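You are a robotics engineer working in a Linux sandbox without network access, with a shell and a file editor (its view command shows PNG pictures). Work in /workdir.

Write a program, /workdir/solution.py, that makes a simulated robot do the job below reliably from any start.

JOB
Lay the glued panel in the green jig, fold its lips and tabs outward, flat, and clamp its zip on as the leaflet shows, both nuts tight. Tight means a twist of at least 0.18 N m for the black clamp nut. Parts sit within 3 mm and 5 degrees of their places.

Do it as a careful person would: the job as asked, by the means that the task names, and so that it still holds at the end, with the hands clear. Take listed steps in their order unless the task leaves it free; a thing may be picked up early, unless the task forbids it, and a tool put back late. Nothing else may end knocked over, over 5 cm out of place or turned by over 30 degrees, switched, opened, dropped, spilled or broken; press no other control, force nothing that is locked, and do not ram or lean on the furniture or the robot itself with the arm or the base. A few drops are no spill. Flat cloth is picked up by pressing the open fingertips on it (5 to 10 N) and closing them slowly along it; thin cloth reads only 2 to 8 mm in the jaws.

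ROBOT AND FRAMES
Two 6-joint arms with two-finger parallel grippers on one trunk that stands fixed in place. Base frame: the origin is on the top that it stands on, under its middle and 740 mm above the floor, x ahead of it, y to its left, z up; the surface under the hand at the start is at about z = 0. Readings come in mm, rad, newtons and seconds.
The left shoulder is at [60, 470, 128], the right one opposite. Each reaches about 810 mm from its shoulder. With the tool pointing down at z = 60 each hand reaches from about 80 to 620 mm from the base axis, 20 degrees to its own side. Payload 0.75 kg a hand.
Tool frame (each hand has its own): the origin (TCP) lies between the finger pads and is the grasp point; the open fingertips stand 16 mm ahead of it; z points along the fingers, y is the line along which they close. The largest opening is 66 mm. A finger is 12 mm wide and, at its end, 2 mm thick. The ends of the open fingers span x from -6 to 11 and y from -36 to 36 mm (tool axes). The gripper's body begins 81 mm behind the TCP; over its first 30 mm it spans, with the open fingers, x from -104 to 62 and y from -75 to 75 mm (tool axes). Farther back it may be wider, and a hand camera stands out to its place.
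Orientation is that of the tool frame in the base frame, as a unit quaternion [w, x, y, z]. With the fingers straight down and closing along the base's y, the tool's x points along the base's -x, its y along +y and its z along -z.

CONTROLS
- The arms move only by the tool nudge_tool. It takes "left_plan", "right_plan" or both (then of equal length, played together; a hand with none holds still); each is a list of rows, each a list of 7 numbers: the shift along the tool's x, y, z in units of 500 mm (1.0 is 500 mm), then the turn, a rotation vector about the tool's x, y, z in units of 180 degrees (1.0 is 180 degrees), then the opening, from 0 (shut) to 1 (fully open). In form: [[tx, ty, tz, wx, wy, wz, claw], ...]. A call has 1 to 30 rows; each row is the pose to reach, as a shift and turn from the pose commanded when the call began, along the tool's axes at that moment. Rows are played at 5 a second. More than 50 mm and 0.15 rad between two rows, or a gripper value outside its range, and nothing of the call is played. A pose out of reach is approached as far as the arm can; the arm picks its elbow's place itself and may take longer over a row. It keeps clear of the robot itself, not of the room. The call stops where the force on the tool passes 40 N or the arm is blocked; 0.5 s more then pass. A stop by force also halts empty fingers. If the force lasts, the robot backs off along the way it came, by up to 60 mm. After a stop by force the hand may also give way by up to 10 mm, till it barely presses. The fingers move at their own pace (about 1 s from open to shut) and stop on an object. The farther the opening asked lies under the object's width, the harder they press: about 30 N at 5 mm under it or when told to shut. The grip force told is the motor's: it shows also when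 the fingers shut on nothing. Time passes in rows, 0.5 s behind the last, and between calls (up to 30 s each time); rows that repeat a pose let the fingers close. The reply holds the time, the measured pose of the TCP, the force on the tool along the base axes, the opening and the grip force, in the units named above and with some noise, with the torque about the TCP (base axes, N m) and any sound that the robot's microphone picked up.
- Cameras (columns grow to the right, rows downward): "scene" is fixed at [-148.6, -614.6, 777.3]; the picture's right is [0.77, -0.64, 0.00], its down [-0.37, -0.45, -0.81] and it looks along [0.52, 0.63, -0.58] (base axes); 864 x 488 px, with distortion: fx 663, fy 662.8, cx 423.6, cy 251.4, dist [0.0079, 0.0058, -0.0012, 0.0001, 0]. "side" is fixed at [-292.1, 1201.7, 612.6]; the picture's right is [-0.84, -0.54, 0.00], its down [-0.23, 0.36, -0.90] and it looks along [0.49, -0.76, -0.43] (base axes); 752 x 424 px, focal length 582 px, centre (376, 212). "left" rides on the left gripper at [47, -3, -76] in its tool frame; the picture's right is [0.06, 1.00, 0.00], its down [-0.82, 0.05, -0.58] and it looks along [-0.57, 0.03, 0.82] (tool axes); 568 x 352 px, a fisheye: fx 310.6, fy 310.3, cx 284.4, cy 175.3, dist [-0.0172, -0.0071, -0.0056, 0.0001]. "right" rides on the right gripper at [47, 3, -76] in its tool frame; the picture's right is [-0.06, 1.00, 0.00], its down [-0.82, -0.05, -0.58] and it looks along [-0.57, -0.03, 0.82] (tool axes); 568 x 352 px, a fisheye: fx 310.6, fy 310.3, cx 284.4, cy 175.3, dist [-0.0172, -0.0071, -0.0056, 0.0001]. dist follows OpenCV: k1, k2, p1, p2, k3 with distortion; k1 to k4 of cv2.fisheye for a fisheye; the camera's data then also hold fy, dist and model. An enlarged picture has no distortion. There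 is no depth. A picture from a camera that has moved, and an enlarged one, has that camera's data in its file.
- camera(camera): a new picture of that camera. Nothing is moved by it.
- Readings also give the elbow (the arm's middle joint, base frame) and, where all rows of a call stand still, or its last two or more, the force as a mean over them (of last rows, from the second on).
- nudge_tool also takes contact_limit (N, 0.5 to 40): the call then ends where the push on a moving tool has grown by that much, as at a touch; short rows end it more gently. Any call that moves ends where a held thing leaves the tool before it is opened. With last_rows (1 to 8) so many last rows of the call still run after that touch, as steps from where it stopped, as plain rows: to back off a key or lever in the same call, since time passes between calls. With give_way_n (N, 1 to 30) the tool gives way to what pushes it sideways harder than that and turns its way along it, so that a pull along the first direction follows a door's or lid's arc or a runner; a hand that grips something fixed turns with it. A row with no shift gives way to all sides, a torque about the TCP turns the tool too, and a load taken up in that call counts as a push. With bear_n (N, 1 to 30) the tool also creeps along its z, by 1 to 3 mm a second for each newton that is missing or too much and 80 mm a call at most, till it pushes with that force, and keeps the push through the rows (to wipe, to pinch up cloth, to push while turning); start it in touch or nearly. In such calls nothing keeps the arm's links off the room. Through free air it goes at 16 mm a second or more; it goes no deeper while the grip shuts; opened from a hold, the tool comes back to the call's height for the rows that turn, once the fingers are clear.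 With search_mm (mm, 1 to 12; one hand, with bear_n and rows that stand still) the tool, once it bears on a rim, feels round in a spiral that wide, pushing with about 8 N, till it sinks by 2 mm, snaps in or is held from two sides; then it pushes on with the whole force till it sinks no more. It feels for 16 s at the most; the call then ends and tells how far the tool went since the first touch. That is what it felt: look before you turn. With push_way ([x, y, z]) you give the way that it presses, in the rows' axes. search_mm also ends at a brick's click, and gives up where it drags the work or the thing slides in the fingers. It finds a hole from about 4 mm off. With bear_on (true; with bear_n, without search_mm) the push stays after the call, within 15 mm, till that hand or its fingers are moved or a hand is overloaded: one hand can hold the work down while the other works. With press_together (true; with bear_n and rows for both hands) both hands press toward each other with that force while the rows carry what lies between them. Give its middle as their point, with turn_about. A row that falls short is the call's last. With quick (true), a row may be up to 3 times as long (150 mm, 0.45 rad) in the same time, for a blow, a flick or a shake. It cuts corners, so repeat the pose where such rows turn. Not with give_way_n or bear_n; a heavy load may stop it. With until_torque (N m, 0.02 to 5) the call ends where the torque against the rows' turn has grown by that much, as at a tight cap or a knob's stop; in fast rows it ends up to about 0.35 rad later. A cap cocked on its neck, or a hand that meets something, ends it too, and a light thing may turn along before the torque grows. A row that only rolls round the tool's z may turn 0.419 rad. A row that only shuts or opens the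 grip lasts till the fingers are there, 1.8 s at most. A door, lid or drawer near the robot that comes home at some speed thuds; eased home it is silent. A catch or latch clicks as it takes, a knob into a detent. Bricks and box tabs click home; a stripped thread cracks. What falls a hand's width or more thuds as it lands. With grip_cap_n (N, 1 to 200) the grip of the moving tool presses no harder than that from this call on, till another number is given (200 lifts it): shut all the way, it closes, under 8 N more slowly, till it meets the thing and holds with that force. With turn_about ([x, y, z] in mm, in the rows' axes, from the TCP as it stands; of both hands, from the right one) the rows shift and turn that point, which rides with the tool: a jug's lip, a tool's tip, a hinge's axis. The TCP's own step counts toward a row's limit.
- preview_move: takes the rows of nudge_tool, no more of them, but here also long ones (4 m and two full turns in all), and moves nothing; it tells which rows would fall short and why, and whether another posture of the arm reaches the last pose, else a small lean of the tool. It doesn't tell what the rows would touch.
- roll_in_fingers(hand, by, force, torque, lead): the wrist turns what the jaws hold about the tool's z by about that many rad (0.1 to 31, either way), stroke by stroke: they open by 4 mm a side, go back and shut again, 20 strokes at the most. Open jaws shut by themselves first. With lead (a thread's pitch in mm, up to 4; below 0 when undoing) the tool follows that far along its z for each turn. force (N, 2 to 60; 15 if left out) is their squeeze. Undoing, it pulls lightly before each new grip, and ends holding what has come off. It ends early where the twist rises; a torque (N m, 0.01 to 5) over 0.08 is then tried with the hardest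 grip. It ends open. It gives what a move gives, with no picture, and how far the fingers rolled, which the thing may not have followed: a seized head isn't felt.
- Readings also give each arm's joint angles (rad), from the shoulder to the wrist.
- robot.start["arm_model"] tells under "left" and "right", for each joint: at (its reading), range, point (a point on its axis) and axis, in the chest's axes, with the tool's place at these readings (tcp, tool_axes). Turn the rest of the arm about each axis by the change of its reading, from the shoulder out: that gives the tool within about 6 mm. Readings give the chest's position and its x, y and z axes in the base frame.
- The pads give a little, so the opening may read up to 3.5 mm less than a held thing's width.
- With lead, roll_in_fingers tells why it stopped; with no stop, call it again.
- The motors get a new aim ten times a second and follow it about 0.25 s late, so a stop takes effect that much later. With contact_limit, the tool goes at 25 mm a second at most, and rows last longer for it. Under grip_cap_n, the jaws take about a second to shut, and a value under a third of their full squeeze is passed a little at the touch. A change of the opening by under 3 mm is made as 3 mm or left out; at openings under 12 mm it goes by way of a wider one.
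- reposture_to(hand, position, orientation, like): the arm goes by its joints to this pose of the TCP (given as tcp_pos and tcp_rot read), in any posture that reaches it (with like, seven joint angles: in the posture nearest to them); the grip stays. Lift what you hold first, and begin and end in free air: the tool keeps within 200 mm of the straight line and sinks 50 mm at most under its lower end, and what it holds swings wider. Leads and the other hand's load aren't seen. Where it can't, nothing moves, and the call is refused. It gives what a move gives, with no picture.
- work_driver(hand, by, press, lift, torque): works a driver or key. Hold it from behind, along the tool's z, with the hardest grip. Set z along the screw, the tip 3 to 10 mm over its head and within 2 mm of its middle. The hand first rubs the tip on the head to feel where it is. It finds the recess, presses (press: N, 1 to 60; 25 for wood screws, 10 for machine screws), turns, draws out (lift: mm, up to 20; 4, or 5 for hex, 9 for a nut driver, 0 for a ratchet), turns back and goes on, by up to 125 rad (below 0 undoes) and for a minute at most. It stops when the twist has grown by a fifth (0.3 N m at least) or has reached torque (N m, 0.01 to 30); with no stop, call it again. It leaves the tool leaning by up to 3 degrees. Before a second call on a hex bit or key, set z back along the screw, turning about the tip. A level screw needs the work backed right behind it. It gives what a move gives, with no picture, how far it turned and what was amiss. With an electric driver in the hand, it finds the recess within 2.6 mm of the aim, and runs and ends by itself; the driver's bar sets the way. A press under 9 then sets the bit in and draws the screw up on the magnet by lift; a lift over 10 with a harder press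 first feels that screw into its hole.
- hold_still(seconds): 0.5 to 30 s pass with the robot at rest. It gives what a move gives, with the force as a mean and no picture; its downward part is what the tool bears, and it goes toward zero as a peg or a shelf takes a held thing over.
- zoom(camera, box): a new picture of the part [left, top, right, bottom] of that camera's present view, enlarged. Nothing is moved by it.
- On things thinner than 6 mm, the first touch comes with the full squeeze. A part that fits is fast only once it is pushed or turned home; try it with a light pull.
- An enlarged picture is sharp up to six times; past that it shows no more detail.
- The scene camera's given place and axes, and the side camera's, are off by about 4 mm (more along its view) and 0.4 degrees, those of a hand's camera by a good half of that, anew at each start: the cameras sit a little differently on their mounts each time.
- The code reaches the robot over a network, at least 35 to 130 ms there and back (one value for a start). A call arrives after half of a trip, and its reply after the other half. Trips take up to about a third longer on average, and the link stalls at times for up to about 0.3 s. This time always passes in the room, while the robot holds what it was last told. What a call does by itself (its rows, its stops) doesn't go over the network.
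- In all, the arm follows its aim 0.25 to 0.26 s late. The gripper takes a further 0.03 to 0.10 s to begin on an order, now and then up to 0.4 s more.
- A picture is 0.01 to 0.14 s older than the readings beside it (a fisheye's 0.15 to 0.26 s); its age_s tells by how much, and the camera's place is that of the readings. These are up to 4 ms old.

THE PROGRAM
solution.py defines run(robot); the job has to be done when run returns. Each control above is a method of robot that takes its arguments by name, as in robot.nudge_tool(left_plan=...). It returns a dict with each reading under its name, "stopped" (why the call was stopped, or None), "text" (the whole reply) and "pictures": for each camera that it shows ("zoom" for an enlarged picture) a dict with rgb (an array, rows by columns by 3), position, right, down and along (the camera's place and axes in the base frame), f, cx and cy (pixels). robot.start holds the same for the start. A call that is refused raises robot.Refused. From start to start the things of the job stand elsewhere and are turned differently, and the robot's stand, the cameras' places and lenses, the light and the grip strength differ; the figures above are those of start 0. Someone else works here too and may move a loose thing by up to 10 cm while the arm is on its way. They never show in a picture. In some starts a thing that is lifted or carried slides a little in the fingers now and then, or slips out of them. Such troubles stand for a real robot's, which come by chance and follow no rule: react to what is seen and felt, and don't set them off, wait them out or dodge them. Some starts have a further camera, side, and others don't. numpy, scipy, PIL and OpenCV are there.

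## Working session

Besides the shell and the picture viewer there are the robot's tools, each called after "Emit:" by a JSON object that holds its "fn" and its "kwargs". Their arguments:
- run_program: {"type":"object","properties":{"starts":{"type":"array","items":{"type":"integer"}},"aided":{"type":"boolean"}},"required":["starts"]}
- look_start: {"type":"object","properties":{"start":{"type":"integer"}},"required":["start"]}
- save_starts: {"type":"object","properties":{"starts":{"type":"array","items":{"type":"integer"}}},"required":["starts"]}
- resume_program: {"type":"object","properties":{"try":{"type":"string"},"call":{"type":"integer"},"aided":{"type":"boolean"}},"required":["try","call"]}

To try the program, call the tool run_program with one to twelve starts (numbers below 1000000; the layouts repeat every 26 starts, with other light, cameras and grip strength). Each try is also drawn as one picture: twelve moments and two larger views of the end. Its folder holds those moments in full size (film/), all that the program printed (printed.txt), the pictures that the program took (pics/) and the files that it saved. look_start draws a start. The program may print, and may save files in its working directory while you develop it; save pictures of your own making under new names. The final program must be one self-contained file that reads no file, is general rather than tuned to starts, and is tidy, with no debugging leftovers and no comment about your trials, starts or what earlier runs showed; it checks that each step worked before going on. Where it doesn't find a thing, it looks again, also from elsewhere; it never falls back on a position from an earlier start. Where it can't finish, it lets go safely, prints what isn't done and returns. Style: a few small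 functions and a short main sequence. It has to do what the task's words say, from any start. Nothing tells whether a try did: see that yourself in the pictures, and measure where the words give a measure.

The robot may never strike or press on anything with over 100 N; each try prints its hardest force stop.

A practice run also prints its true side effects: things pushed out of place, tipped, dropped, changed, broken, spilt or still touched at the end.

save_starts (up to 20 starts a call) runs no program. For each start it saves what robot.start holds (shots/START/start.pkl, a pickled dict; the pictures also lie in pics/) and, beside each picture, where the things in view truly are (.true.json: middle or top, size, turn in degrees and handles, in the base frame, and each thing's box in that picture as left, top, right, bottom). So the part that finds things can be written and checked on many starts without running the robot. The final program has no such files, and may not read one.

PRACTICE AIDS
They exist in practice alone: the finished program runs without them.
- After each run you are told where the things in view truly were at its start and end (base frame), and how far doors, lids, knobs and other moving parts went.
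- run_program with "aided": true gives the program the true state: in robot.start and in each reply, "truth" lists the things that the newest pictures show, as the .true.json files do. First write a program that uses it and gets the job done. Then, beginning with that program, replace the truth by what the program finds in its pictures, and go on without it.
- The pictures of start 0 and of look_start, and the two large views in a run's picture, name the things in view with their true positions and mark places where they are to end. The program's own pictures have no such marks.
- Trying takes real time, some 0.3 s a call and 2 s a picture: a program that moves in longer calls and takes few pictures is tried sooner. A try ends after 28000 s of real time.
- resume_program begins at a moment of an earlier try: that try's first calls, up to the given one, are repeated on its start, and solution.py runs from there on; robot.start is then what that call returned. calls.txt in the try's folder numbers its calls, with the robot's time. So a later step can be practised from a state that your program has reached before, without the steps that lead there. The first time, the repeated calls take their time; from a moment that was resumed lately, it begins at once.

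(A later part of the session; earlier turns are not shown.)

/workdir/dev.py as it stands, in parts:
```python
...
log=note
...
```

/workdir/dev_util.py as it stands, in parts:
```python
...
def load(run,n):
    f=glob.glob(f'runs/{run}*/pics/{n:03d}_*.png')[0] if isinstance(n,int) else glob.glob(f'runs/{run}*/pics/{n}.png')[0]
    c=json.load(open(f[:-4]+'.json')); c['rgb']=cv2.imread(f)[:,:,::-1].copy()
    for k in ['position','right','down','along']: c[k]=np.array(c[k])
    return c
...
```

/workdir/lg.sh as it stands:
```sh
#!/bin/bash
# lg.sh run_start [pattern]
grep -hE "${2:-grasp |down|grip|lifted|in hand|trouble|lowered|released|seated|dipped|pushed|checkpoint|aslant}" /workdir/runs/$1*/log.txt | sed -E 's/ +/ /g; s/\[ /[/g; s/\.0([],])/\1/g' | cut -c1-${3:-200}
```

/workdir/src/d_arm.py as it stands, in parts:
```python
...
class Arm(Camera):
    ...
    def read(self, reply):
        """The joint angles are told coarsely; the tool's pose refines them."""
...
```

```bash
cd /workdir; ./lg.sh 056_start55 'grasp |trouble|setback|seated|checkpoint|over stud' 200
```

```text
[22] checkpoint find the jig
[25] checkpoint clear its notch
[29] grasp panel left 0 -90 0 30
[31] pregrasp 0.2 62/64 e14/14 s-0.01 [316.47 403.51 14.02 -0. -0.02 -0.82]
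[59] seated? panel [-0.14 -0.06 0.28 -0.09 -0.29 -0.35] TRUE [305, 115, 21] y-90.0 t0 [20, 21]
[59] checkpoint lay the panel
[82] checkpoint fold the lips and tabs
[110] grasp zip left 0 -90 0 30
[113] pregrasp 0.5 89/89 e12/12 s-0.03 [220.64 -76.31 13.94 -0.01 -0.01 67. ]
[146] seated? zip [0.45 -2.53 -0.67 0.02 0.75 -0.11] TRUE [336, 114, 25] y-90.0 t0 [23, 28]
[146] checkpoint lay the zip
[157] grasp frame left 0 -90 0 30
[159] pregrasp 11.2 35/150 e0/16 s-0.08 [485.12 159.15 0.01 -0. 0.01 -0.52]
[159] trouble the frame is no longer where it was 48.0 TRUE [197, -139, 15] y-23.0 t0 [14, 16]
[165] grasp frame left 45 90 5 30
[167] pregrasp 1.1 1/103 e0/16 s0.02 [497.84 35.12 0.01 0.01 -0.02 -0.5 ]
[167] trouble the frame is no longer where it was 48.0 TRUE [197, -139, 15] y-23.0 t0 [14, 16]
[182] grasp frame left -30 -90 0 30
[184] pregrasp 8.0 27/118 e0/16 s-0.07 [485.16 159.33 0.01 -0. 0.01 -0.46]
[184] trouble the frame is no longer where it was 48.0 TRUE [197, -139, 15] y-23.0 t0 [14, 16]
[201] grasp frame left 0 -90 0 30
[203] pregrasp 7.4 35/148 e0/16 s-0.07 [485.11 159.27 0.01 -0. 0.01 -0.49]
[203] trouble the frame is no longer where it was 48.6 TRUE [197, -139, 15] y-23.0 t0 [14, 16]
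[209] grasp frame left 45 90 5 30
[211] pregrasp 0.0 0/103 e0/16 s0.00 [497.6 35.19 0.01 0.01 -0.01 -0.48]
[211] trouble the frame is no longer where it was 48.3 TRUE [197, -139, 15] y-23.0 t0 [14, 16]
[215] grasp frame left 45 90 5 30
[217] pregrasp 0.0 0/100 e0/16 s0.00 [497.83 35.11 0. 0. -0. -0.47]
[217] trouble the frame is no longer where it was 48.0 TRUE [197, -139, 15] y-23.0 t0 [14, 16]
[232] grasp frame left -30 -90 0 30
[234] pregrasp 6.8 28/120 e0/16 s-0.07 [485.11 158.82 0.01 -0. 0.01 -0.51]
[234] trouble the frame is no longer where it was 48.0 TRUE [197, -139, 15] y-23.0 t0 [14, 16]
[240] grasp frame left 15 90 15 30
[242] pregrasp 0.0 1/135 e0/16 s-0.00 [497.68 35.12 0.01 0.01 -0.01 -0.52]
[242] trouble the frame is no longer where it was 48.3 TRUE [197, -139, 15] y-23.0 t0 [14, 16]
[246] grasp frame left 0 -90 -20 30
[248] pregrasp 22.3 33/132 e1/16 s-0.05 [497.59 35.03 0.01 0.01 -0.01 -0.5 ]
[248] trouble the frame is no longer where it was 48.6 TRUE [197, -139, 15] y-23.0 t0 [14, 16]
[250] setback the frame can't be brought to its place
[256] grasp frame left 45 90 5 30
[258] pregrasp 0.0 0/101 e0/16 s0.00 [497.45 35.33 0.02 0.01 -0.02 -0.47]
[258] trouble the frame is no longer where it was 48.3 TRUE [197, -139, 15] y-23.0 t0 [14, 16]
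[262] grasp frame left 15 90 15 30
[264] pregrasp 0.0 1/135 e0/16 s-0.00 [497.87 34.63 0.01 0.01 -0.02 -0.47]
[264] trouble the frame is no longer where it was 48.6 TRUE [197, -139, 15] y-23.0 t0 [14, 16]
[279] grasp frame left 0 -90 0 30
[281] pregrasp 10.2 34/147 e0/16 s-0.10 [485.29 159.25 0.01 -0. 0.01 -0.47]
[281] trouble the frame is no longer where it was 47.7 TRUE [197, -139, 15] y-23.0 t0 [14, 16]
[298] grasp frame left -30 -90 0 30
[300] pregrasp 6.3 27/119 e0/16 s-0.07 [485.19 159.44 0.01 -0. 0.01 -0.41]
[300] trouble the frame is no longer where it was 47.7 TRUE [197, -139, 15] y-23.0 t0 [14, 16]
[317] grasp frame left 0 -90 0 30
[319] pregrasp 5.7 35/148 e0/16 s-0.07 [485.27 158.8 0.01 -0. 0.01 -0.48]
[319] trouble the frame is no longer where it was 47.7 TRUE [197, -139, 15] y-23.0 t0 [14, 16]
[336] grasp frame left -30 -90 0 30
[338] pregrasp 9.9 27/117 e0/16 s-0.08 [485.04 158.52 0.01 -0. 0.01 -0.51]
[338] trouble the frame is no longer where it was 47.7 TRUE [197, -139, 15] y-23.0 t0 [14, 16]
[342] grasp frame left 0 -90 0 30
[344] pregrasp 1.9 34/145 e0/16 s-0.03 [493.58 158.71 0.01 -0. -0.01 -0.43]
[344] trouble the frame is no longer where it was 47.7 TRUE [197, -139, 15] y-23.0 t0 [14, 16]
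[361] grasp frame left 45 90 0 30
[364] pregrasp 30.2 40/107 e14/16 s0.01 [485.07 159. 0.01 -0. 0. -0.42]
[364] trouble the frame is no longer where it was 48.0 TRUE [197, -139, 15] y-23.0 t0 [14, 16]
[381] grasp frame left -30 -90 0 30
[383] pregrasp 8.6 27/119 e0/16 s-0.08 [485.37 159.19 0.01 -0. 0.01 -0.43]
[383] trouble the frame is no longer where it was 48.6 TRUE [197, -139, 15] y-23.0 t0 [14, 16]
[385] setback the frame can't be brought to its place
[393] grasp frame left 45 90 5 30
[395] pregrasp 0.0 2/103 e0/16 s-0.00 [497.8 35.76 0.01 0.01 -0.01 -0.43]
[395] trouble the frame is no longer where it was 47.7 TRUE [197, -139, 15] y-23.0 t0 [14, 16]
[410] grasp frame left 0 -90 0 30
[412] pregrasp 9.5 35/150 e0/16 s-0.07 [485.2 159.4 0.01 -0. 0.01 -0.41]
[412] trouble the frame is no longer where it was 47.7 TRUE [197, -139, 15] y-23.0 t0 [14, 16]
[418] grasp frame left 45 90 5 30
[420] pregrasp 0.3 2/103 e0/16 s0.01 [497.67 35.87 0.01 0.01 -0.01 -0.43]
[420] trouble the frame is no longer where it was 47.7 TRUE [197, -139, 15] y-23.0 t0 [14, 16]
[453] grasp frame right -45 -90 10 30
[455] pregrasp 2.3 104/105 e15/16 s-0.11 [196.49 -137.1 14.03 -0. -0.01 67.14]
[492] seated? frame [-1.54 0.15 -0.75 0.01 2.72 0.09] TRUE [334, 115, 24] y-90.0 t0 [24, 25]
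[492] checkpoint lay the frame
[496] grasp pad left 0 -90 0 30
[498] pregrasp 4.3 84/88 e11/11 s0.39 [425.47 101.71 13.96 0.01 0. -0.32]
[529] seated? pad [0.35 -0.97 -1.68 -0.06 -0.63 0.2 ] TRUE [336, 114, 28] y-90.0 t0 [25, 31]
[529] checkpoint lay the pad
[533] grasp bar left 0 -90 0 30
[535] pregrasp 1.7 116/117 e20/20 s-0.16 [489.77 99.8 13.91 -0.01 0. -0.48]
[563] over stud [0.26 0.11 43.55 -0.28 -0.05 -0.02] [3.2 -4.7 -1.3] TRUE [335, 114, 49] y-90.0 t0 [44, 53]
[574] seated? bar [0.01 -1.04 -0.66 0.09 -0.59 0.11] TRUE [335, 114, 36] y-90.0 t0 [32, 40]
[574] checkpoint lay the bar
[582] grasp nut -15 0 0.046224973290395044
[584] pregrasp 0.3 17/24 e7/12 s-0.06 [422.98 418.58 -0.01 -0. -0. 75. ]
[608] over stud [0.65 134.65 45.42 -0.12 -0.18 51.06] [-2.2 1.2 -2.1] TRUE [335, 250, 53] y43.0 t0 [46, 61]
[609] checkpoint put on the left nut
[660] checkpoint tighten the left nut
[662] grasp nut 0 0 0.16233957381652905
[664] pregrasp 1.2 21/24 e11/12 s-0.01 [441.79 298.72 -0.02 -0. -0. 90. ]
[691] over stud [0.33 -135.21 45. -0.14 -0.23 28.95] [-6.2 11.9 -10.4] TRUE [336, -20, 53] y82.0 t0 [46, 61]
[692] checkpoint put on the right nut
[744] checkpoint tighten the right nut
```

View /workdir/runs/056_start59/film.png

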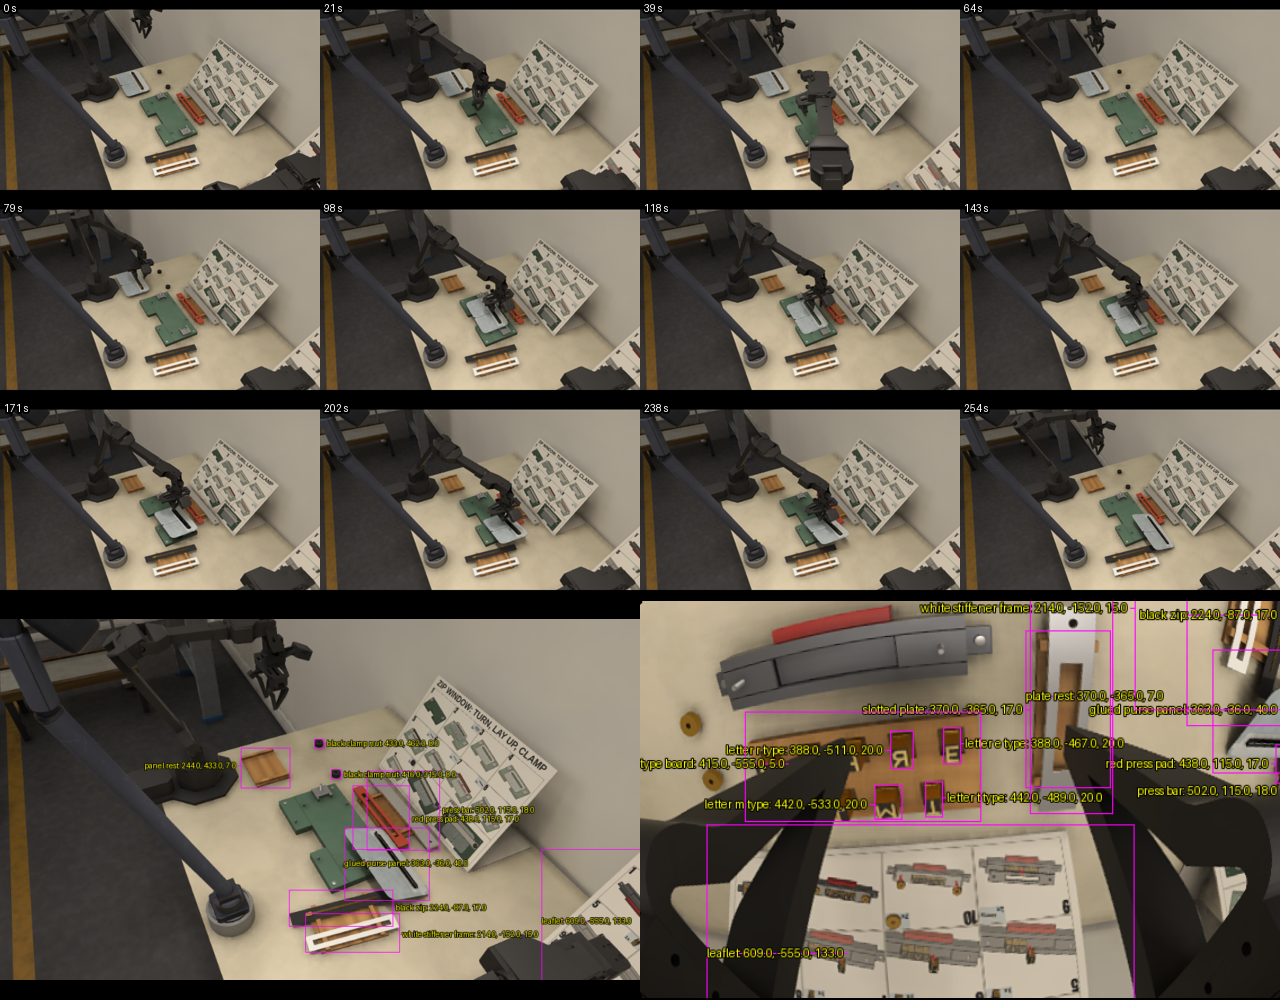

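```bash
cd /workdir; python3 - <<'E'
import pickle,numpy as np
np.set_printoptions(precision=1,suppress=True,linewidth=200)
D=pickle.load(open('runs/056_start59/rec.pkl','rb'))
for i,(k,kw,r) in enumerate(D['calls'],1):
    if 66<=i<=93:
        p=kw.get('left_plan')
        tr={t['name']:t for t in r.get('truth',[])}
        pn=tr.get('glued purse panel')
        print(i,k,len(p) if p else '',round(p[-1][6]*66,1) if p else '',r.get('t'),r.get('left_tcp_pos'),r.get('left_gripper_width'),r.get('left_grip_force'),r.get('left_contact_force'),(pn['centre'],pn.get('tilt'),pn['foot_top_z']) if pn else '',[t['now'] for k,t in sorted(tr.items()) if 'now' in t])
E
ls runs/056_start59 runs/056_start55 | head -80
```

```text
66 nudge_tool 9 66.0 126.1 [294.8, 115.0, 156.3] 65.5 0.1 [0.0, 3.5, -2.4] ([305.0, 115.0, 21.0], 0, [20.0, 21.0]) [68.0, 68.0, 68.0, 67.3]
67 camera   None None None None None ([305.0, 115.0, 21.0], 0, [20.0, 21.0]) [68.0, 68.0, 68.0, 67.3]
68 nudge_tool 24 0.0 135.8 [338.4, 114.3, 49.9] 0.0 11.6 [-0.3, 1.0, -0.9] ([305.0, 115.0, 21.0], 0, [20.0, 21.0]) [68.0, 68.0, 68.0, 67.3]
69 nudge_tool 4 0.0 137.2 [338.9, 112.9, 49.7] 0.0 10.8 [-0.3, -0.8, -0.1] ([305.0, 115.0, 21.0], 0, [20.0, 21.0]) [68.0, 68.0, 68.0, 67.3]
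70 nudge_tool 4 0.0 138.6 [338.7, 115.0, 49.9] 0.0 11.1 [1.4, -1.4, 0.2] ([305.0, 115.0, 21.0], 0, [20.0, 21.0]) [68.0, 68.0, 68.0, 67.3]
71 nudge_tool 4 0.0 140.1 [337.0, 114.1, 46.8] 0.0 10.6 [-0.5, 1.4, -0.7] ([305.0, 115.0, 21.0], 0, [20.0, 21.0]) [68.0, 68.0, 68.0, 67.3]
72 nudge_tool 4 0.0 141.5 [337.3, 114.1, 47.0] 0.0 11.1 [0.1, 0.2, -0.5] ([305.0, 115.0, 21.0], 0, [20.0, 21.0]) [68.0, 68.0, 68.0, 67.3]
73 nudge_tool 7 0.0 143.5 [338.0, 114.1, 36.6] 0.0 10.8 [3.0, -1.9, -0.9] ([305.0, 115.0, 21.0], 0, [20.0, 21.0]) [68.0, 68.0, 68.0, 67.3]
74 nudge_tool 4 17.0 149.7 [338.1, 113.8, 37.3] 9.2 0.1 [4.0, -5.2, 1.9] ([306.0, 115.0, 21.0], 1, [20.0, 23.0]) [68.0, 59.2, 68.0, 64.7]
75 nudge_tool 7 17.0 151.7 [338.1, 113.6, 37.0] 9.2 0.0 [-2.0, 4.6, 6.5] ([306.0, 115.0, 21.0], 0, [20.0, 22.0]) [68.0, 59.6, 68.0, 63.6]
76 nudge_tool 6 17.0 153.5 [336.6, 114.3, 43.6] 11.2 0.0 [2.7, -4.7, -0.5] ([304.0, 115.0, 27.0], 2, [23.0, 31.0]) [68.0, 54.9, 68.0, 58.9]
77 nudge_tool 6 0.0 155.3 [332.1, 162.2, 54.1] 8.2 7.5 [-0.4, -21.1, -2.4] ([301.0, 117.0, 41.0], 7, [25.0, 57.0]) [68.0, 63.2, 68.0, 57.8]
78 nudge_tool 13 0.0 157.3 [331.4, 162.1, 53.5] 8.2 7.7 [-2.2, 2.1, -1.4] ([301.0, 117.0, 41.0], 7, [25.0, 56.0]) [68.0, 61.8, 68.0, 58.1]
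79 nudge_tool 5 14.2 161.9 [331.5, 162.0, 53.8] 14.3 0.0 [0.4, 0.8, -0.2] ([297.0, 119.0, 44.0], 10, [24.0, 64.0]) [68.0, 50.9, 68.0, 2.1]
80 nudge_tool 8 14.2 164.2 [336.3, 177.6, 95.7] 14.3 0.2 [-2.1, 0.6, -3.7] ([300.0, 128.0, 85.0], 5, [73.0, 98.0]) [68.0, 58.4, 68.0, 0.1]
81 nudge_tool   165.8 [336.6, 177.9, 95.9] 14.3 0.0 [0.4, -1.3, -0.6] ([301.0, 128.0, 85.0], 5, [73.0, 98.0]) [68.0, 57.7, 68.0, -0.0]
82 nudge_tool   167.2 [336.7, 177.9, 96.0] 14.3 0.3 [0.4, -1.6, -0.1] ([301.0, 128.0, 86.0], 6, [73.0, 99.0]) [68.0, 56.3, 68.0, -0.0]
83 nudge_tool 8 0.0 169.4 [348.1, 124.0, 49.7] 0.0 15.3 [1.2, -0.3, -0.9] ([317.0, 51.0, 41.0], 11, [20.0, 62.0]) [66.9, 14.5, 68.0, -0.0]
84 nudge_tool 4 0.0 170.8 [346.7, 122.2, 49.5] 0.0 14.8 [2.0, -1.8, -0.3] ([317.0, 51.0, 41.0], 11, [20.0, 62.0]) [66.9, 14.5, 68.0, -0.0]
85 nudge_tool 4 0.0 172.2 [342.8, 118.2, 47.5] 0.0 15.2 [0.6, -0.7, -2.0] ([317.0, 51.0, 41.0], 11, [20.0, 62.0]) [66.9, 14.5, 68.0, -0.0]
86 nudge_tool 4 0.0 173.6 [341.1, 116.9, 47.6] 0.0 14.9 [1.8, -2.0, -0.1] ([317.0, 51.0, 41.0], 11, [20.0, 62.0]) [66.9, 14.5, 68.0, -0.0]
87 nudge_tool 4 0.0 175.0 [340.4, 116.2, 47.5] 0.0 14.6 [4.7, -4.4, 1.0] ([317.0, 51.0, 41.0], 11, [20.0, 62.0]) [66.9, 14.5, 68.0, -0.0]
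88 nudge_tool 4 0.0 176.4 [338.3, 114.5, 47.1] 0.0 14.9 [6.1, -6.9, 1.3] ([317.0, 51.0, 41.0], 11, [20.0, 62.0]) [66.9, 14.5, 68.0, -0.0]
89 nudge_tool 4 0.0 177.8 [337.2, 114.3, 47.1] 0.0 14.8 [-2.6, 2.2, -2.1] ([317.0, 51.0, 41.0], 11, [20.0, 62.0]) [66.9, 14.5, 68.0, -0.0]
90 nudge_tool 7 0.0 179.8 [338.1, 114.5, 44.1] 0.0 14.9 [-0.5, 1.4, 8.1] ([317.0, 51.0, 41.0], 11, [20.0, 62.0]) [66.9, 14.5, 68.0, -0.0]
91 nudge_tool 4 17.0 181.4 [337.5, 113.6, 44.5] 16.7 0.1 [-1.5, 0.5, 3.9] ([323.0, 50.0, 41.0], 11, [20.0, 62.0]) [66.9, 31.7, 68.0, -0.0]
92 nudge_tool 10 17.0 184.0 [338.0, 113.1, 44.1] 16.7 0.1 [-6.9, 8.9, 15.0] ([324.0, 49.0, 41.0], 11, [20.0, 62.0]) [66.9, 29.0, 68.0, -0.0]
93 nudge_tool 4 17.0 185.4 [338.2, 113.1, 44.5] 16.8 0.1 [-2.7, 3.0, 1.4] ([324.0, 49.0, 41.0], 11, [20.0, 62.0]) [66.9, 29.5, 68.0, -0.0]
runs/056_start55:
005_calibrate.jpg
007_calibrate.jpg
009_calibrate.jpg
011_calibrate.jpg
013_calibrate.jpg
016_calibrate.jpg
018_calibrate.jpg
020_calibrate.jpg
022_calibrate.jpg
025_notch.jpg
029_examine_panel.jpg
031_pregrasp_panel.jpg
042_inhand_panel.jpg
049_inhand_panel.jpg
057_examine_panel.jpg
059_aslant_panel.jpg
080_folded.jpg
082_folded.jpg
086_examine_zip.jpg
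093_examine_zip.jpg
095_examine_zip.jpg
097_examine_zip.jpg
101_examine_zip.jpg
103_examine_zip.jpg
105_examine_zip.jpg
110_examine_zip.jpg
113_pregrasp_zip.jpg
126_inhand_zip.jpg
131_inhand_zip.jpg
144_examine_zip.jpg
146_aslant_zip.jpg
152_examine_frame.jpg
157_examine_frame.jpg
159_pregrasp_frame.jpg
163_examine_frame.jpg
165_examine_frame.jpg
167_pregrasp_frame.jpg
171_examine_frame.jpg
177_examine_frame.jpg
182_examine_frame.jpg
184_pregrasp_frame.jpg
188_examine_frame.jpg
190_examine_frame.jpg
196_examine_frame.jpg
201_examine_frame.jpg
203_pregrasp_frame.jpg
207_examine_frame.jpg
209_examine_frame.jpg
211_pregrasp_frame.jpg
215_examine_frame.jpg
217_pregrasp_frame.jpg
221_examine_frame.jpg
227_examine_frame.jpg
232_examine_frame.jpg
234_pregrasp_frame.jpg
238_examine_frame.jpg
240_examine_frame.jpg
242_pregrasp_frame.jpg
246_examine_frame.jpg
248_pregrasp_frame.jpg
256_examine_frame.jpg
258_pregrasp_frame.jpg
262_examine_frame.jpg
264_pregrasp_frame.jpg
268_examine_frame.jpg
274_examine_frame.jpg
279_examine_frame.jpg
281_pregrasp_frame.jpg
285_examine_frame.jpg
287_examine_frame.jpg
293_examine_frame.jpg
298_examine_frame.jpg
300_pregrasp_frame.jpg
304_examine_frame.jpg
306_examine_frame.jpg
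312_examine_frame.jpg
317_examine_frame.jpg
319_pregrasp_frame.jpg
323_examine_frame.jpg
```

```bash
cd /workdir; awk -F']' '{n=substr($1,2)+0; if(n>=146 && n<=160) print}' runs/056_start55/log.txt | sed -E 's/ +/ /g' | cut -c1-200; awk -F']' '{n=substr($1,2)+0; if(n>=82 && n<=110) print}' runs/056_start55/log.txt | sed -E 's/ +/ /g' | cut -c1-200
```

```text
[146] jig 0.4 134/195 e42/90 s-0.08
[146] aslant zip 0.2 94/94 e0/0 s-0.05 True
[146] seated? zip [ 0.45 -2.53 -0.67 0.02 0.75 -0.11] TRUE [336.0, 114.0, 25.0] y-90.0 t0 [23.0, 28.0]
[146] checkpoint lay the zip
[148] recognise frame scene 2.0 66/214 e19/32 s0.19 False [257.56 120.21 13.94 0.01 0.01 -0.01]
[148] recognise frame scene 34.8 101/214 e11/32 s1.73 False [352.54 122.48 14.02 0. -0. -0.01]
[148] recognise frame scene 0.3 82/214 e16/32 s-0.02 False [ 195.04 -140. 14.03 -0. -0. 65. ]
[150] recognise frame left 15.4 68/123 e19/26 s0.14 True [299.31 117.82 36.97 -0.63 -0.15 0. ]
[150] recognise frame left 1.4 55/214 e5/32 s-0.00 False [370.04 114.91 14.01 -0. 0. 0. ]
[152] jig 0.8 83/124 e31/69 s0.03
[152] recognise frame left 0.1 73/214 e24/32 s-0.01 False [294.31 117.82 36.98 0. 0. -0. ]
[154] recognise frame left 3.7 112/214 e14/32 s-0.44 True [493.51 145.27 7.04 -0.28 0.55 -0.57]
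[154] recognise frame left 3.4 102/214 e4/32 s-0.36 False [492.5 119.98 14.01 0. -0. -0. ]
[154] recognise frame left 3.1 98/214 e0/32 s-0.38 False [492.56 92.5 14. 0. 0. -0. ]
[157] jig 0.5 36/78 e17/17 s0.08
[157] recognise frame left 0.6 112/214 e14/32 s-0.12 True [485.95 157.98 3.47 -0.25 -0.11 -0.46]
[157] grasp frame left 0 -90 0 30
[159] pregrasp 11.2 35/150 e0/16 s-0.08 [485.12 159.15 0.01 -0. 0.01 -0.52]
[159] trouble the frame is no longer where it was 48.0 TRUE [197.0, -139.0, 15.0] y-23.0 t0 [14.0, 16.0]
[82] jig 0.5 120/160 e44/78 s-0.07
[82] folded 1 0.9 62/62 e43/43 s0.06 [[-1.45 -1.15 -1.5 ]] [-0.0, -0.0, 0.0, -0.0]
[82] checkpoint fold the lips and tabs
[84] recognise zip scene 0.7 114/140 e15/24 s-0.14 True [ 338.15 -203.7 13.41 -1.16 0.85 -1.76]
[84] recognise zip scene 0.5 108/140 e11/24 s-0.13 True [ 338.39 -173.76 13.78 -0.66 0.86 -1.58]
[84] recognise zip scene 1.7 87/140 e6/24 s-0.10 True [ 336.65 -240.13 14.36 3.2 0.61 1.02]
[86] jig 2.9 50/60 e29/41 s-0.10
[91] recognise zip left 0.0 41/140 e0/24 s-0.00 False [495. 600. 14. 0. 0. 0.]
[91] recognise zip left 0.0 39/69 e12/12 s-0.00 True [394.23 567.05 13.92 -0.08 0.06 -89.92]
[93] jig 0.0 0/0 e0/0 s0.00
[93] recognise zip left 0.0 70/140 e12/24 s-0.00 True [358.15 574.29 13.79 -0.18 0.02 -89.87]
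[95] jig 0.0 0/0 e0/0 s0.00
[95] recognise zip left 0.0 70/140 e12/24 s0.00 True [330.12 574.99 13.72 -0. 0.01 -89.91]
[97] jig 0.0 0/0 e0/0 s0.00
[97] recognise zip left 0.0 70/140 e12/24 s0.00 True [309.43 575.01 13.62 -0.02 0.01 -89.92]
[97] slider [np.float32(1.011229), np.float32(0.15671629)]
[99] recognise zip left 0.0 32/81 e0/8 s0.00 False [320. 575. 14. -0. 0. -90.]
[99] recognise zip left 2.4 37/64 e4/4 s-0.01 True [270.38 573.15 12.26 -0.54 0.62 -89.83]
[99] recognise zip left 0.0 32/92 e0/12 s0.00 False [347.5 575. 14. -0. 0. -90. ]
[101] jig 0.0 0/0 e0/0 s0.00
[101] recognise zip left 0.0 70/140 e12/24 s0.00 True [264.07 575.22 12.15 -0.11 0.02 -89.87]
[101] slider [np.float32(0.74891216), np.float32(0.007104059)]
[103] jig 0.0 0/0 e0/0 s0.00
[103] recognise zip left 0.0 70/140 e12/24 s-0.00 True [258.19 575.24 13.96 0.06 0.01 -89.88]
[103] slider [np.float32(0.82008666), np.float32(0.0)]
[105] jig 0.0 0/0 e0/0 s0.00
[105] recognise zip left 0.0 70/140 e12/24 s0.00 True [254.21 575.15 13.83 -0.13 0.02 -89.91]
[105] slider [np.float32(1.4411355), np.float32(0.061475057)]
[107] recognise zip left 0.4 61/70 e11/12 s-0.12 True [220.55 -77.09 13.27 0.55 -0.26 66.85]
[107] recognise zip left 0.5 50/85 e0/12 s-0.12 False [194.94 -62.48 14.03 0.01 0. 65. ]
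[107] recognise zip left 1.1 51/83 e2/6 s-0.08 True [115.64 -33.76 12.58 1.65 0.56 65.4 ]
[110] jig 0.6 138/210 e53/106 s-0.03
[110] recognise zip right 0.3 140/140 e24/24 s-0.08 True [220.93 -76.2 13.26 0.03 0.16 67.16]
[110] slider [np.float32(8.135933), np.float32(4.5640798)]
[110] grasp zip left 0 -90 0 30
```

```bash
cd /workdir; cat > fs.py <<'E'
import pickle,numpy as np,glob,re,sys
for d in sorted(sum([glob.glob(f'runs/{r}_start*') for r in sys.argv[1:]],[])):
    L=open(d+'/log.txt').read()
    m=re.search(r'\[(\d+)\] lips',L)
    if not m: continue
    n=int(m.group(1)); D=pickle.load(open(d+'/rec.pkl','rb')); C=D['calls']
    R=lambda i:C[i-1][2]
    z=lambda i:R(i)['left_tcp_pos'][2]
    lp=lambda i:[round(t['now']) for t in sorted(R(i).get('truth',[]),key=lambda t:t['name']) if 'now' in t and 'lip' in t['name']]
    tabs=[int(x) for x in re.findall(r'\[(\d+)\] tab',L)][:2]
    tp=re.search(r'tips left (.*)',L)
    print(d[5:].ljust(12),'z',z(n-3),z(n-2),z(n-1),z(n),'w',R(n-1)['left_gripper_width'],'F',R(n-2)['left_contact_force'][2],R(n)['left_contact_force'][2],lp(n-1),lp(n),'tabs',[(z(k-2),z(k-1),z(k)) for k in tabs], re.sub(r' +',' ',tp.group(1))[-75:] if tp else '')
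E
python3 fs.py 050 051 055 056
```

```text
050_start0   z 52.3 41.8 42.4 39.7 w 18.2 F -0.1 2.3 [6, 6] [0, 0] tabs [(41.6, 41.7, 39.2), (39.3, 41.1, 40.0)] s0.01 True [ 3.42 -0.42 -1.02 0. 0.11 0.03] [-0.03 -0.02 0. 0.02 0.02 -0. ]
050_start1   z 51.5 41.0 41.6 39.2 w 18.0 F -0.8 0.4 [7, 8] [0, 0] tabs [(39.9, 39.7, 38.4), (39.5, 41.0, 39.5)] /6 s-0.01 True [ 0.86 0.4 0.71 -0.01 0.03 -0. ] [ 0.02 -0.01 -0. 0. 0. 0. ]
050_start8   z 51.0 39.6 40.6 38.6 w 18.0 F -3.0 0.4 [10, 11] [0, 0] tabs [(39.4, 39.8, 38.5), (40.3, 39.2, 38.4)] 0.06 True [-0.54 0.26 -4.79 -0. -0.01 -0.04] [-0.04 0. 0.02 -0.01 -0. 0.02]
051_start10  z 49.0 36.9 40.7 37.3 w 18.0 F 0.1 1.5 [8, 10] [0, 0] tabs [(37.9, 38.1, 37.6), (36.9, 38.2, 36.6)] 0.03 True [-1.14 0.81 -2.46 -0.02 -0.02 -0.01] [ 0. 0.01 0.01 -0. -0. 0.01]
051_start11  z 49.2 37.6 41.4 38.0 w 18.1 F -1.0 3.2 [5, 7] [0, 0] tabs [(38.9, 38.6, 38.3), (39.2, 39.6, 37.5)]  e5/6 s-0.00 True [-0.7 0.5 0.18 -0.02 -0.01 -0. ] [0.02 0. 0. 0. 0.01 0. ]
051_start12  z 53.4 43.3 43.5 40.1 w 18.4 F -0.5 0.8 [4, 5] [0, 0] tabs [(42.0, 42.9, 39.6), (42.3, 43.2, 40.7)] 01 True [ 1.06 -0.78 -0.9 0.02 0.03 -0.06] [-0.04 -0.01 -0. -0.02 -0. 0.04]
051_start2   z 52.0 44.4 44.5 40.3 w 18.0 F -1.3 5.4 [6, 2] [0, 2] tabs [(43.1, 42.9, 40.1), (41.8, 43.0, 40.6)] 2 e6/6 s-0.02 True [ 0. 1.24 2.39 -0.04 0. 0. ] [ 0.06 -0. -0. 0. 0.01 0. ]
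051_start3   z 52.4 41.6 42.3 40.0 w 18.3 F 0.3 2.5 [8, 11] [0, 0] tabs [(42.4, 40.7, 39.4), (39.8, 41.6, 40.2)] 02 True [-1.28 -0.18 1.69 0. -0.05 0. ] [ 0.01 0.01 -0.01 -0.01 0.01 -0.01]
051_start5   z 48.3 36.9 40.0 36.7 w 18.0 F 0.8 0.5 [6, 6] [0, 0] tabs [(39.8, 38.2, 37.3), (37.8, 37.8, 36.3)] .01 True [ 4.55 -0.96 -0.42 0.02 0.14 0.06] [-0.05 -0.03 -0. 0.03 0. -0.02]
051_start6   z 52.3 38.3 41.4 38.3 w 17.9 F 0.3 3.9 [4, 7] [0, 0] tabs [(39.8, 39.7, 38.2), (38.7, 40.2, 38.1)]  True [-0.96 0.48 -0.76 -0.02 -0.03 0.03] [ 0.01 0.01 0.01 0.01 0.02 -0.02]
051_start7   z 48.3 37.1 40.0 37.2 w 18.2 F -2.5 2.8 [5, 6] [0, 0] tabs [(37.6, 37.7, 37.7), (37.6, 38.9, 36.5)] .06 True [ 0.1 -0.51 -5.05 0.02 -0. -0.02] [-0.07 0. 0.02 -0.01 -0.01 0.01]
051_start9   z 49.3 42.8 42.7 39.0 w 17.9 F 0.0 -0.9 [2, 4] [0, 0] tabs [(42.4, 40.7, 38.8), (40.0, 40.8, 39.2)] 2.0 15/22 e3/6 s-0.02 False [-0. -0. 0. 0. 0. 0.] [-0. -0. 0. -0. 0. 0.]
055_start27  z 49.9 41.8 42.3 39.1 w 17.2 F -2.6 6.1 [5, 5] [0, 0] tabs [(40.1, 40.0, 38.7), (38.4, 41.5, 39.5)] 0.02 True [ 2.29 -0.42 -1.8 0.01 0.08 0.02] [-0.04 -0.01 0. 0.02 -0.01 0. ]
055_start29  z 53.5 40.8 42.3 40.1 w 17.1 F 0.8 7.0 [7, 9] [0, 0] tabs [(41.9, 40.1, 39.6), (40.6, 41.5, 40.4)]  True [-2.06 1.54 0.72 -0.04 -0.06 -0.07] [ 0.06 0.01 0.01 -0.03 0.01 0.03]
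055_start30  z 48.8 40.3 40.6 37.8 w 17.1 F 0.9 6.8 [2, 17] [0, 0] tabs [(38.8, 39.0, 38.2), (37.4, 39.4, 37.8)]  True [-1.81 0.32 4.17 -0.01 -0.06 -0.07] [ 0.06 0.01 -0.01 -0.03 -0. 0.03]
055_start38  z 52.5 41.2 42.3 40.2 w 17.0 F -0.5 3.3 [7, 11] [0, 0] tabs [(42.2, 41.3, 39.7), (41.4, 42.0, 40.6)] .03 True [-1.99 0.14 -2.56 -0. -0.06 -0.01] [-0.02 0.01 0.01 -0.01 -0. 0. ]
056_start55  z 52.6 40.7 42.6 40.2 w 17.0 F -1.3 6.8 [7, 8] [0, 0] tabs [(42.3, 41.0, 39.7), (41.0, 42.1, 40.2)]  s0.01 True [-0.62 -0.34 -0.62 0.01 -0.02 0.01] [-0.02 0. 0. 0. 0.01 -0.01]
056_start59  z 47.0 36.6 37.3 37.0 w 9.2 F -0.9 6.5 [59, 65] [60, 64] tabs [(37.3, 37.4, 35.1), (36.9, 37.7, 35.3)] /6 s0.01 True [-0.05 -1.35 -1.5 0.03 0. 0.02] [-0.06 0. -0. 0.01 -0. -0.01]
056_start62  z 48.7 37.0 39.9 37.1 w 17.2 F -1.8 9.0 [8, 10] [0, 0] tabs [(38.9, 37.8, 37.4), (36.7, 37.4, 36.5)] 2 True [ 1. -1.35 1.45 0.03 0.03 0.04] [-0.03 -0.01 -0.01 0.02 -0.01 -0.02]
056_start64  z 54.3 42.3 43.1 40.1 w 17.3 F -2.7 3.4 [5, 8] [0, 0] tabs [(41.6, 42.0, 39.7), (43.4, 42.4, 40.8)] -0.03 True [ 0.58 1.9 3.8 -0.04 0.01 -0.02] [ 0.1 -0. -0. -0.01 -0.03 0.01]
```

```bash
cd /workdir; cat > rs.py <<'E'
import glob,re,sys,collections,pickle,numpy as np
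TN=dict(panel='glued purse panel',zip='black zip',frame='white stiffener frame',pad='red press pad',bar='press bar',nut='black clamp nut')
S=collections.defaultdict(list)
for d in sorted(sum([glob.glob(f'runs/{r}_start*') for r in sys.argv[1:]],[])):
    D=pickle.load(open(d+'/rec.pkl','rb')); C=D['calls']
    lines=open(d+'/log.txt').read().split('\n')
    def true(name,n):
        for r in [c[2] for c in C[:n][::-1]]+[D['start']]+[c[2] for c in C[n:]]:
            ts=[t['centre'] for t in r.get('truth',[]) if t['name']==TN[name]]
            if ts: yield ts
    for i,l in enumerate(lines):
        m=re.match(r'\[(\d+)\] recognise (\w+) (\w+) (\S+) (\d+)/(\d+) e(\d+)/(\d+) s(\S+) (\w+) \[(.*)\]',l)
        if not m or m[2]=='jig': continue
        n=int(m[1]); p=np.array(m[11].split(),float); ts=next(true(m[2],n),[[0,0,0]])
        dist=min(np.hypot(t[0]-p[0],t[1]-p[1]) for t in ts)
        close=any(x.startswith(f'[{n}] jig') for x in lines[max(0,i-5):i])
        kind='scene' if m[3]=='scene' else 'close' if close else 'look'
        S[m[2],kind,'true' if dist<14 else 'false'].append((int(m[5])/max(1,int(m[6])),int(m[7])/max(1,int(m[8])),int(m[6]),m[10][0],d[5:].replace('_start','/'),n))
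for k in sorted(S):
    v=sorted(S[k],reverse=k[2]=='false')
    print(k,len(v),' '.join(f'{a:.2f}e{e:.1f}n{s}{ok}({r}:{n})' for a,e,s,ok,r,n in v[:5]))
E
python3 rs.py 050 051 055 056
```

```text
('bar', 'close', 'false') 3 0.75e0.2n196F(051/11:255) 0.23e0.3n160F(051/11:251) 0.10e0.3n196F(051/11:251)
('bar', 'close', 'true') 43 0.84e0.4n196T(051/10:262) 0.93e0.7n196T(051/10:270) 0.94e0.8n196T(055/30:338) 0.95e0.8n196T(051/2:300) 0.95e0.8n196T(051/7:317)
('bar', 'look', 'false') 12 1.00e0.0n106T(055/38:252) 1.00e0.0n106T(051/11:253) 0.98e0.0n108T(051/12:227) 0.96e0.0n112T(055/38:252) 0.91e0.0n116T(051/12:227)
('bar', 'look', 'true') 6 0.85e0.1n124F(055/38:252) 0.97e0.9n184T(051/2:264) 0.97e0.9n184T(051/2:264) 0.98e0.0n107T(051/12:227) 0.99e1.0n122T(051/6:216)
('bar', 'scene', 'false') 31 0.77e0.2n196F(056/64:222) 0.76e0.2n196F(050/1:217) 0.75e0.2n196F(055/30:300) 0.74e0.2n196F(055/30:300) 0.73e0.6n196T(056/55:531)
('bar', 'scene', 'true') 26 0.70e0.6n196T(056/55:531) 0.73e0.4n196T(051/9:240) 0.74e0.5n196T(050/0:202) 0.74e0.6n196T(051/5:273) 0.77e0.6n196T(050/8:247)
('frame', 'close', 'false') 54 0.59e0.4n214T(055/30:206) 0.53e0.5n214T(056/55:434) 0.53e0.5n214T(056/55:304) 0.53e0.5n214T(056/55:163) 0.53e0.5n214T(056/55:416)
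('frame', 'close', 'true') 45 0.67e1.0n175T(055/30:220) 0.76e1.0n214T(051/7:190) 0.78e1.0n214T(051/5:228) 0.80e1.0n214T(056/55:490) 0.82e1.0n214T(050/0:157)
('frame', 'look', 'false') 67 0.88e0.9n64T(056/55:445) 0.88e0.9n64T(056/55:445) 0.62e0.0n193F(056/55:451) 0.58e0.7n113T(056/55:354) 0.58e0.7n113T(056/55:272)
('frame', 'look', 'true') 2 1.00e1.0n159T(056/55:451) 1.00e1.0n159T(056/55:451)
('frame', 'scene', 'false') 57 1.00e1.0n214T(055/38:130) 0.80e0.0n214F(056/62:125) 0.79e0.0n214F(051/9:126) 0.79e0.1n214F(050/0:124) 0.78e0.0n214F(055/27:130)
('frame', 'scene', 'true') 33 0.38e0.5n214F(056/55:148) 0.38e0.5n214F(056/55:173) 0.38e0.5n214F(056/55:192) 0.38e0.5n214F(056/55:223) 0.38e0.5n214F(056/55:401)
('nut', 'close', 'false') 18 1.00e1.0n24T(051/2:402) 1.00e1.0n24T(051/2:392) 1.00e1.0n24T(051/2:316) 1.00e1.0n24T(051/2:308) 1.00e1.0n19T(051/2:306)
('nut', 'close', 'true') 71 0.67e0.5n24T(050/8:25) 0.75e0.8n24T(051/12:282) 0.79e1.0n24T(051/12:350) 0.83e1.0n24T(051/7:403) 0.88e0.9n24T(051/3:247)
('nut', 'look', 'false') 43 0.55e1.0n11F(051/9:292) 0.54e0.4n24F(055/38:301) 0.54e0.4n24F(051/9:298) 0.54e0.4n24F(051/9:298) 0.54e0.4n24F(051/9:292)
('nut', 'look', 'true') 2 1.00e1.0n10T(051/9:305) 1.00e1.0n24T(055/38:303)
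('nut', 'scene', 'false') 158 0.88e1.0n24T(056/64:264) 0.79e1.0n24T(051/6:260) 0.79e0.8n24T(056/64:268) 0.75e0.9n24T(051/6:264) 0.71e0.9n24T(051/11:299)
('nut', 'scene', 'true') 52 0.50e0.5n24F(055/38:295) 0.58e0.5n24F(051/11:299) 0.62e0.7n24F(051/6:264) 1.00e1.0n24T(050/0:240) 1.00e1.0n24T(050/0:240)
('pad', 'close', 'true') 42 0.83e1.0n140T(051/7:196) 0.87e1.0n140T(051/3:158) 0.88e1.0n140T(051/10:174) 0.89e1.0n140T(050/0:198) 0.90e1.0n140T(051/12:192)
('pad', 'look', 'false') 8 1.00e0.0n93T(051/2:176) 0.99e0.0n90T(055/38:207) 0.98e0.0n95T(051/6:170) 0.97e0.0n91T(055/38:207) 0.96e0.3n97T(051/6:170)
('pad', 'look', 'true') 4 0.94e0.0n93T(055/38:207) 0.97e0.0n93T(051/11:214) 0.99e1.0n96T(051/6:170) 1.00e0.0n93T(051/2:176)
('pad', 'scene', 'false') 19 0.78e0.1n140F(055/29:199) 0.78e0.1n140F(051/5:232) 0.77e0.0n140F(051/10:172) 0.76e0.1n140F(051/3:156) 0.76e0.1n140F(051/12:190)
('pad', 'scene', 'true') 28 0.83e0.5n140T(050/0:161) 0.89e0.9n140T(050/1:170) 0.90e0.9n140T(055/30:256) 0.92e0.8n140T(051/12:190) 0.93e0.8n140T(051/12:190)
('panel', 'close', 'false') 1 1.00e1.0n82T(051/2:31)
('panel', 'close', 'true') 45 0.86e0.9n81T(051/7:48) 0.88e0.8n75T(050/1:69) 0.88e0.8n76T(051/10:69) 0.90e0.8n80T(050/8:98) 0.92e0.8n75T(056/64:60)
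('panel', 'scene', 'false') 22 0.48e0.6n176F(056/59:27) 0.48e0.6n176F(051/7:27) 0.48e0.6n176F(051/12:27) 0.47e0.6n176F(051/5:28) 0.47e0.5n176F(056/55:27)
('panel', 'scene', 'true') 38 0.63e0.6n176T(056/64:27) 0.79e0.6n176T(050/0:27) 0.80e0.6n176T(050/0:27) 0.84e0.7n176T(051/10:28) 0.84e0.8n176T(056/62:28)
('zip', 'close', 'false') 6 0.50e0.5n140T(056/55:105) 0.50e0.5n140T(056/55:103) 0.50e0.5n140T(056/55:101) 0.50e0.5n140T(056/55:97) 0.50e0.5n140T(056/55:95)
('zip', 'close', 'true') 42 0.99e1.0n140T(050/0:85) 0.99e1.0n140T(050/1:90) 0.99e1.0n140T(051/10:94) 0.99e1.0n140T(051/5:119) 0.99e1.0n140T(051/6:85)
('zip', 'look', 'false') 8 0.65e0.0n75T(051/12:84) 0.61e0.3n83T(056/55:107) 0.59e0.0n85F(056/55:107) 0.58e1.0n64T(056/55:99) 0.57e1.0n69T(056/55:91)
('zip', 'look', 'true') 3 0.86e0.9n71T(051/12:84) 0.87e0.9n70T(051/12:84) 0.87e0.9n70T(056/55:107)
('zip', 'scene', 'false') 36 0.81e0.6n140T(056/55:84) 0.80e0.5n140T(051/6:83) 0.80e0.5n140T(051/11:82) 0.79e0.5n140T(051/11:82) 0.77e0.5n140T(056/55:84)
('zip', 'scene', 'true') 21 0.64e1.0n140T(050/8:123) 0.73e1.0n140T(051/9:86) 0.77e0.9n140T(055/38:87) 0.77e0.9n140T(056/62:88) 0.78e0.9n140T(051/10:92)
```

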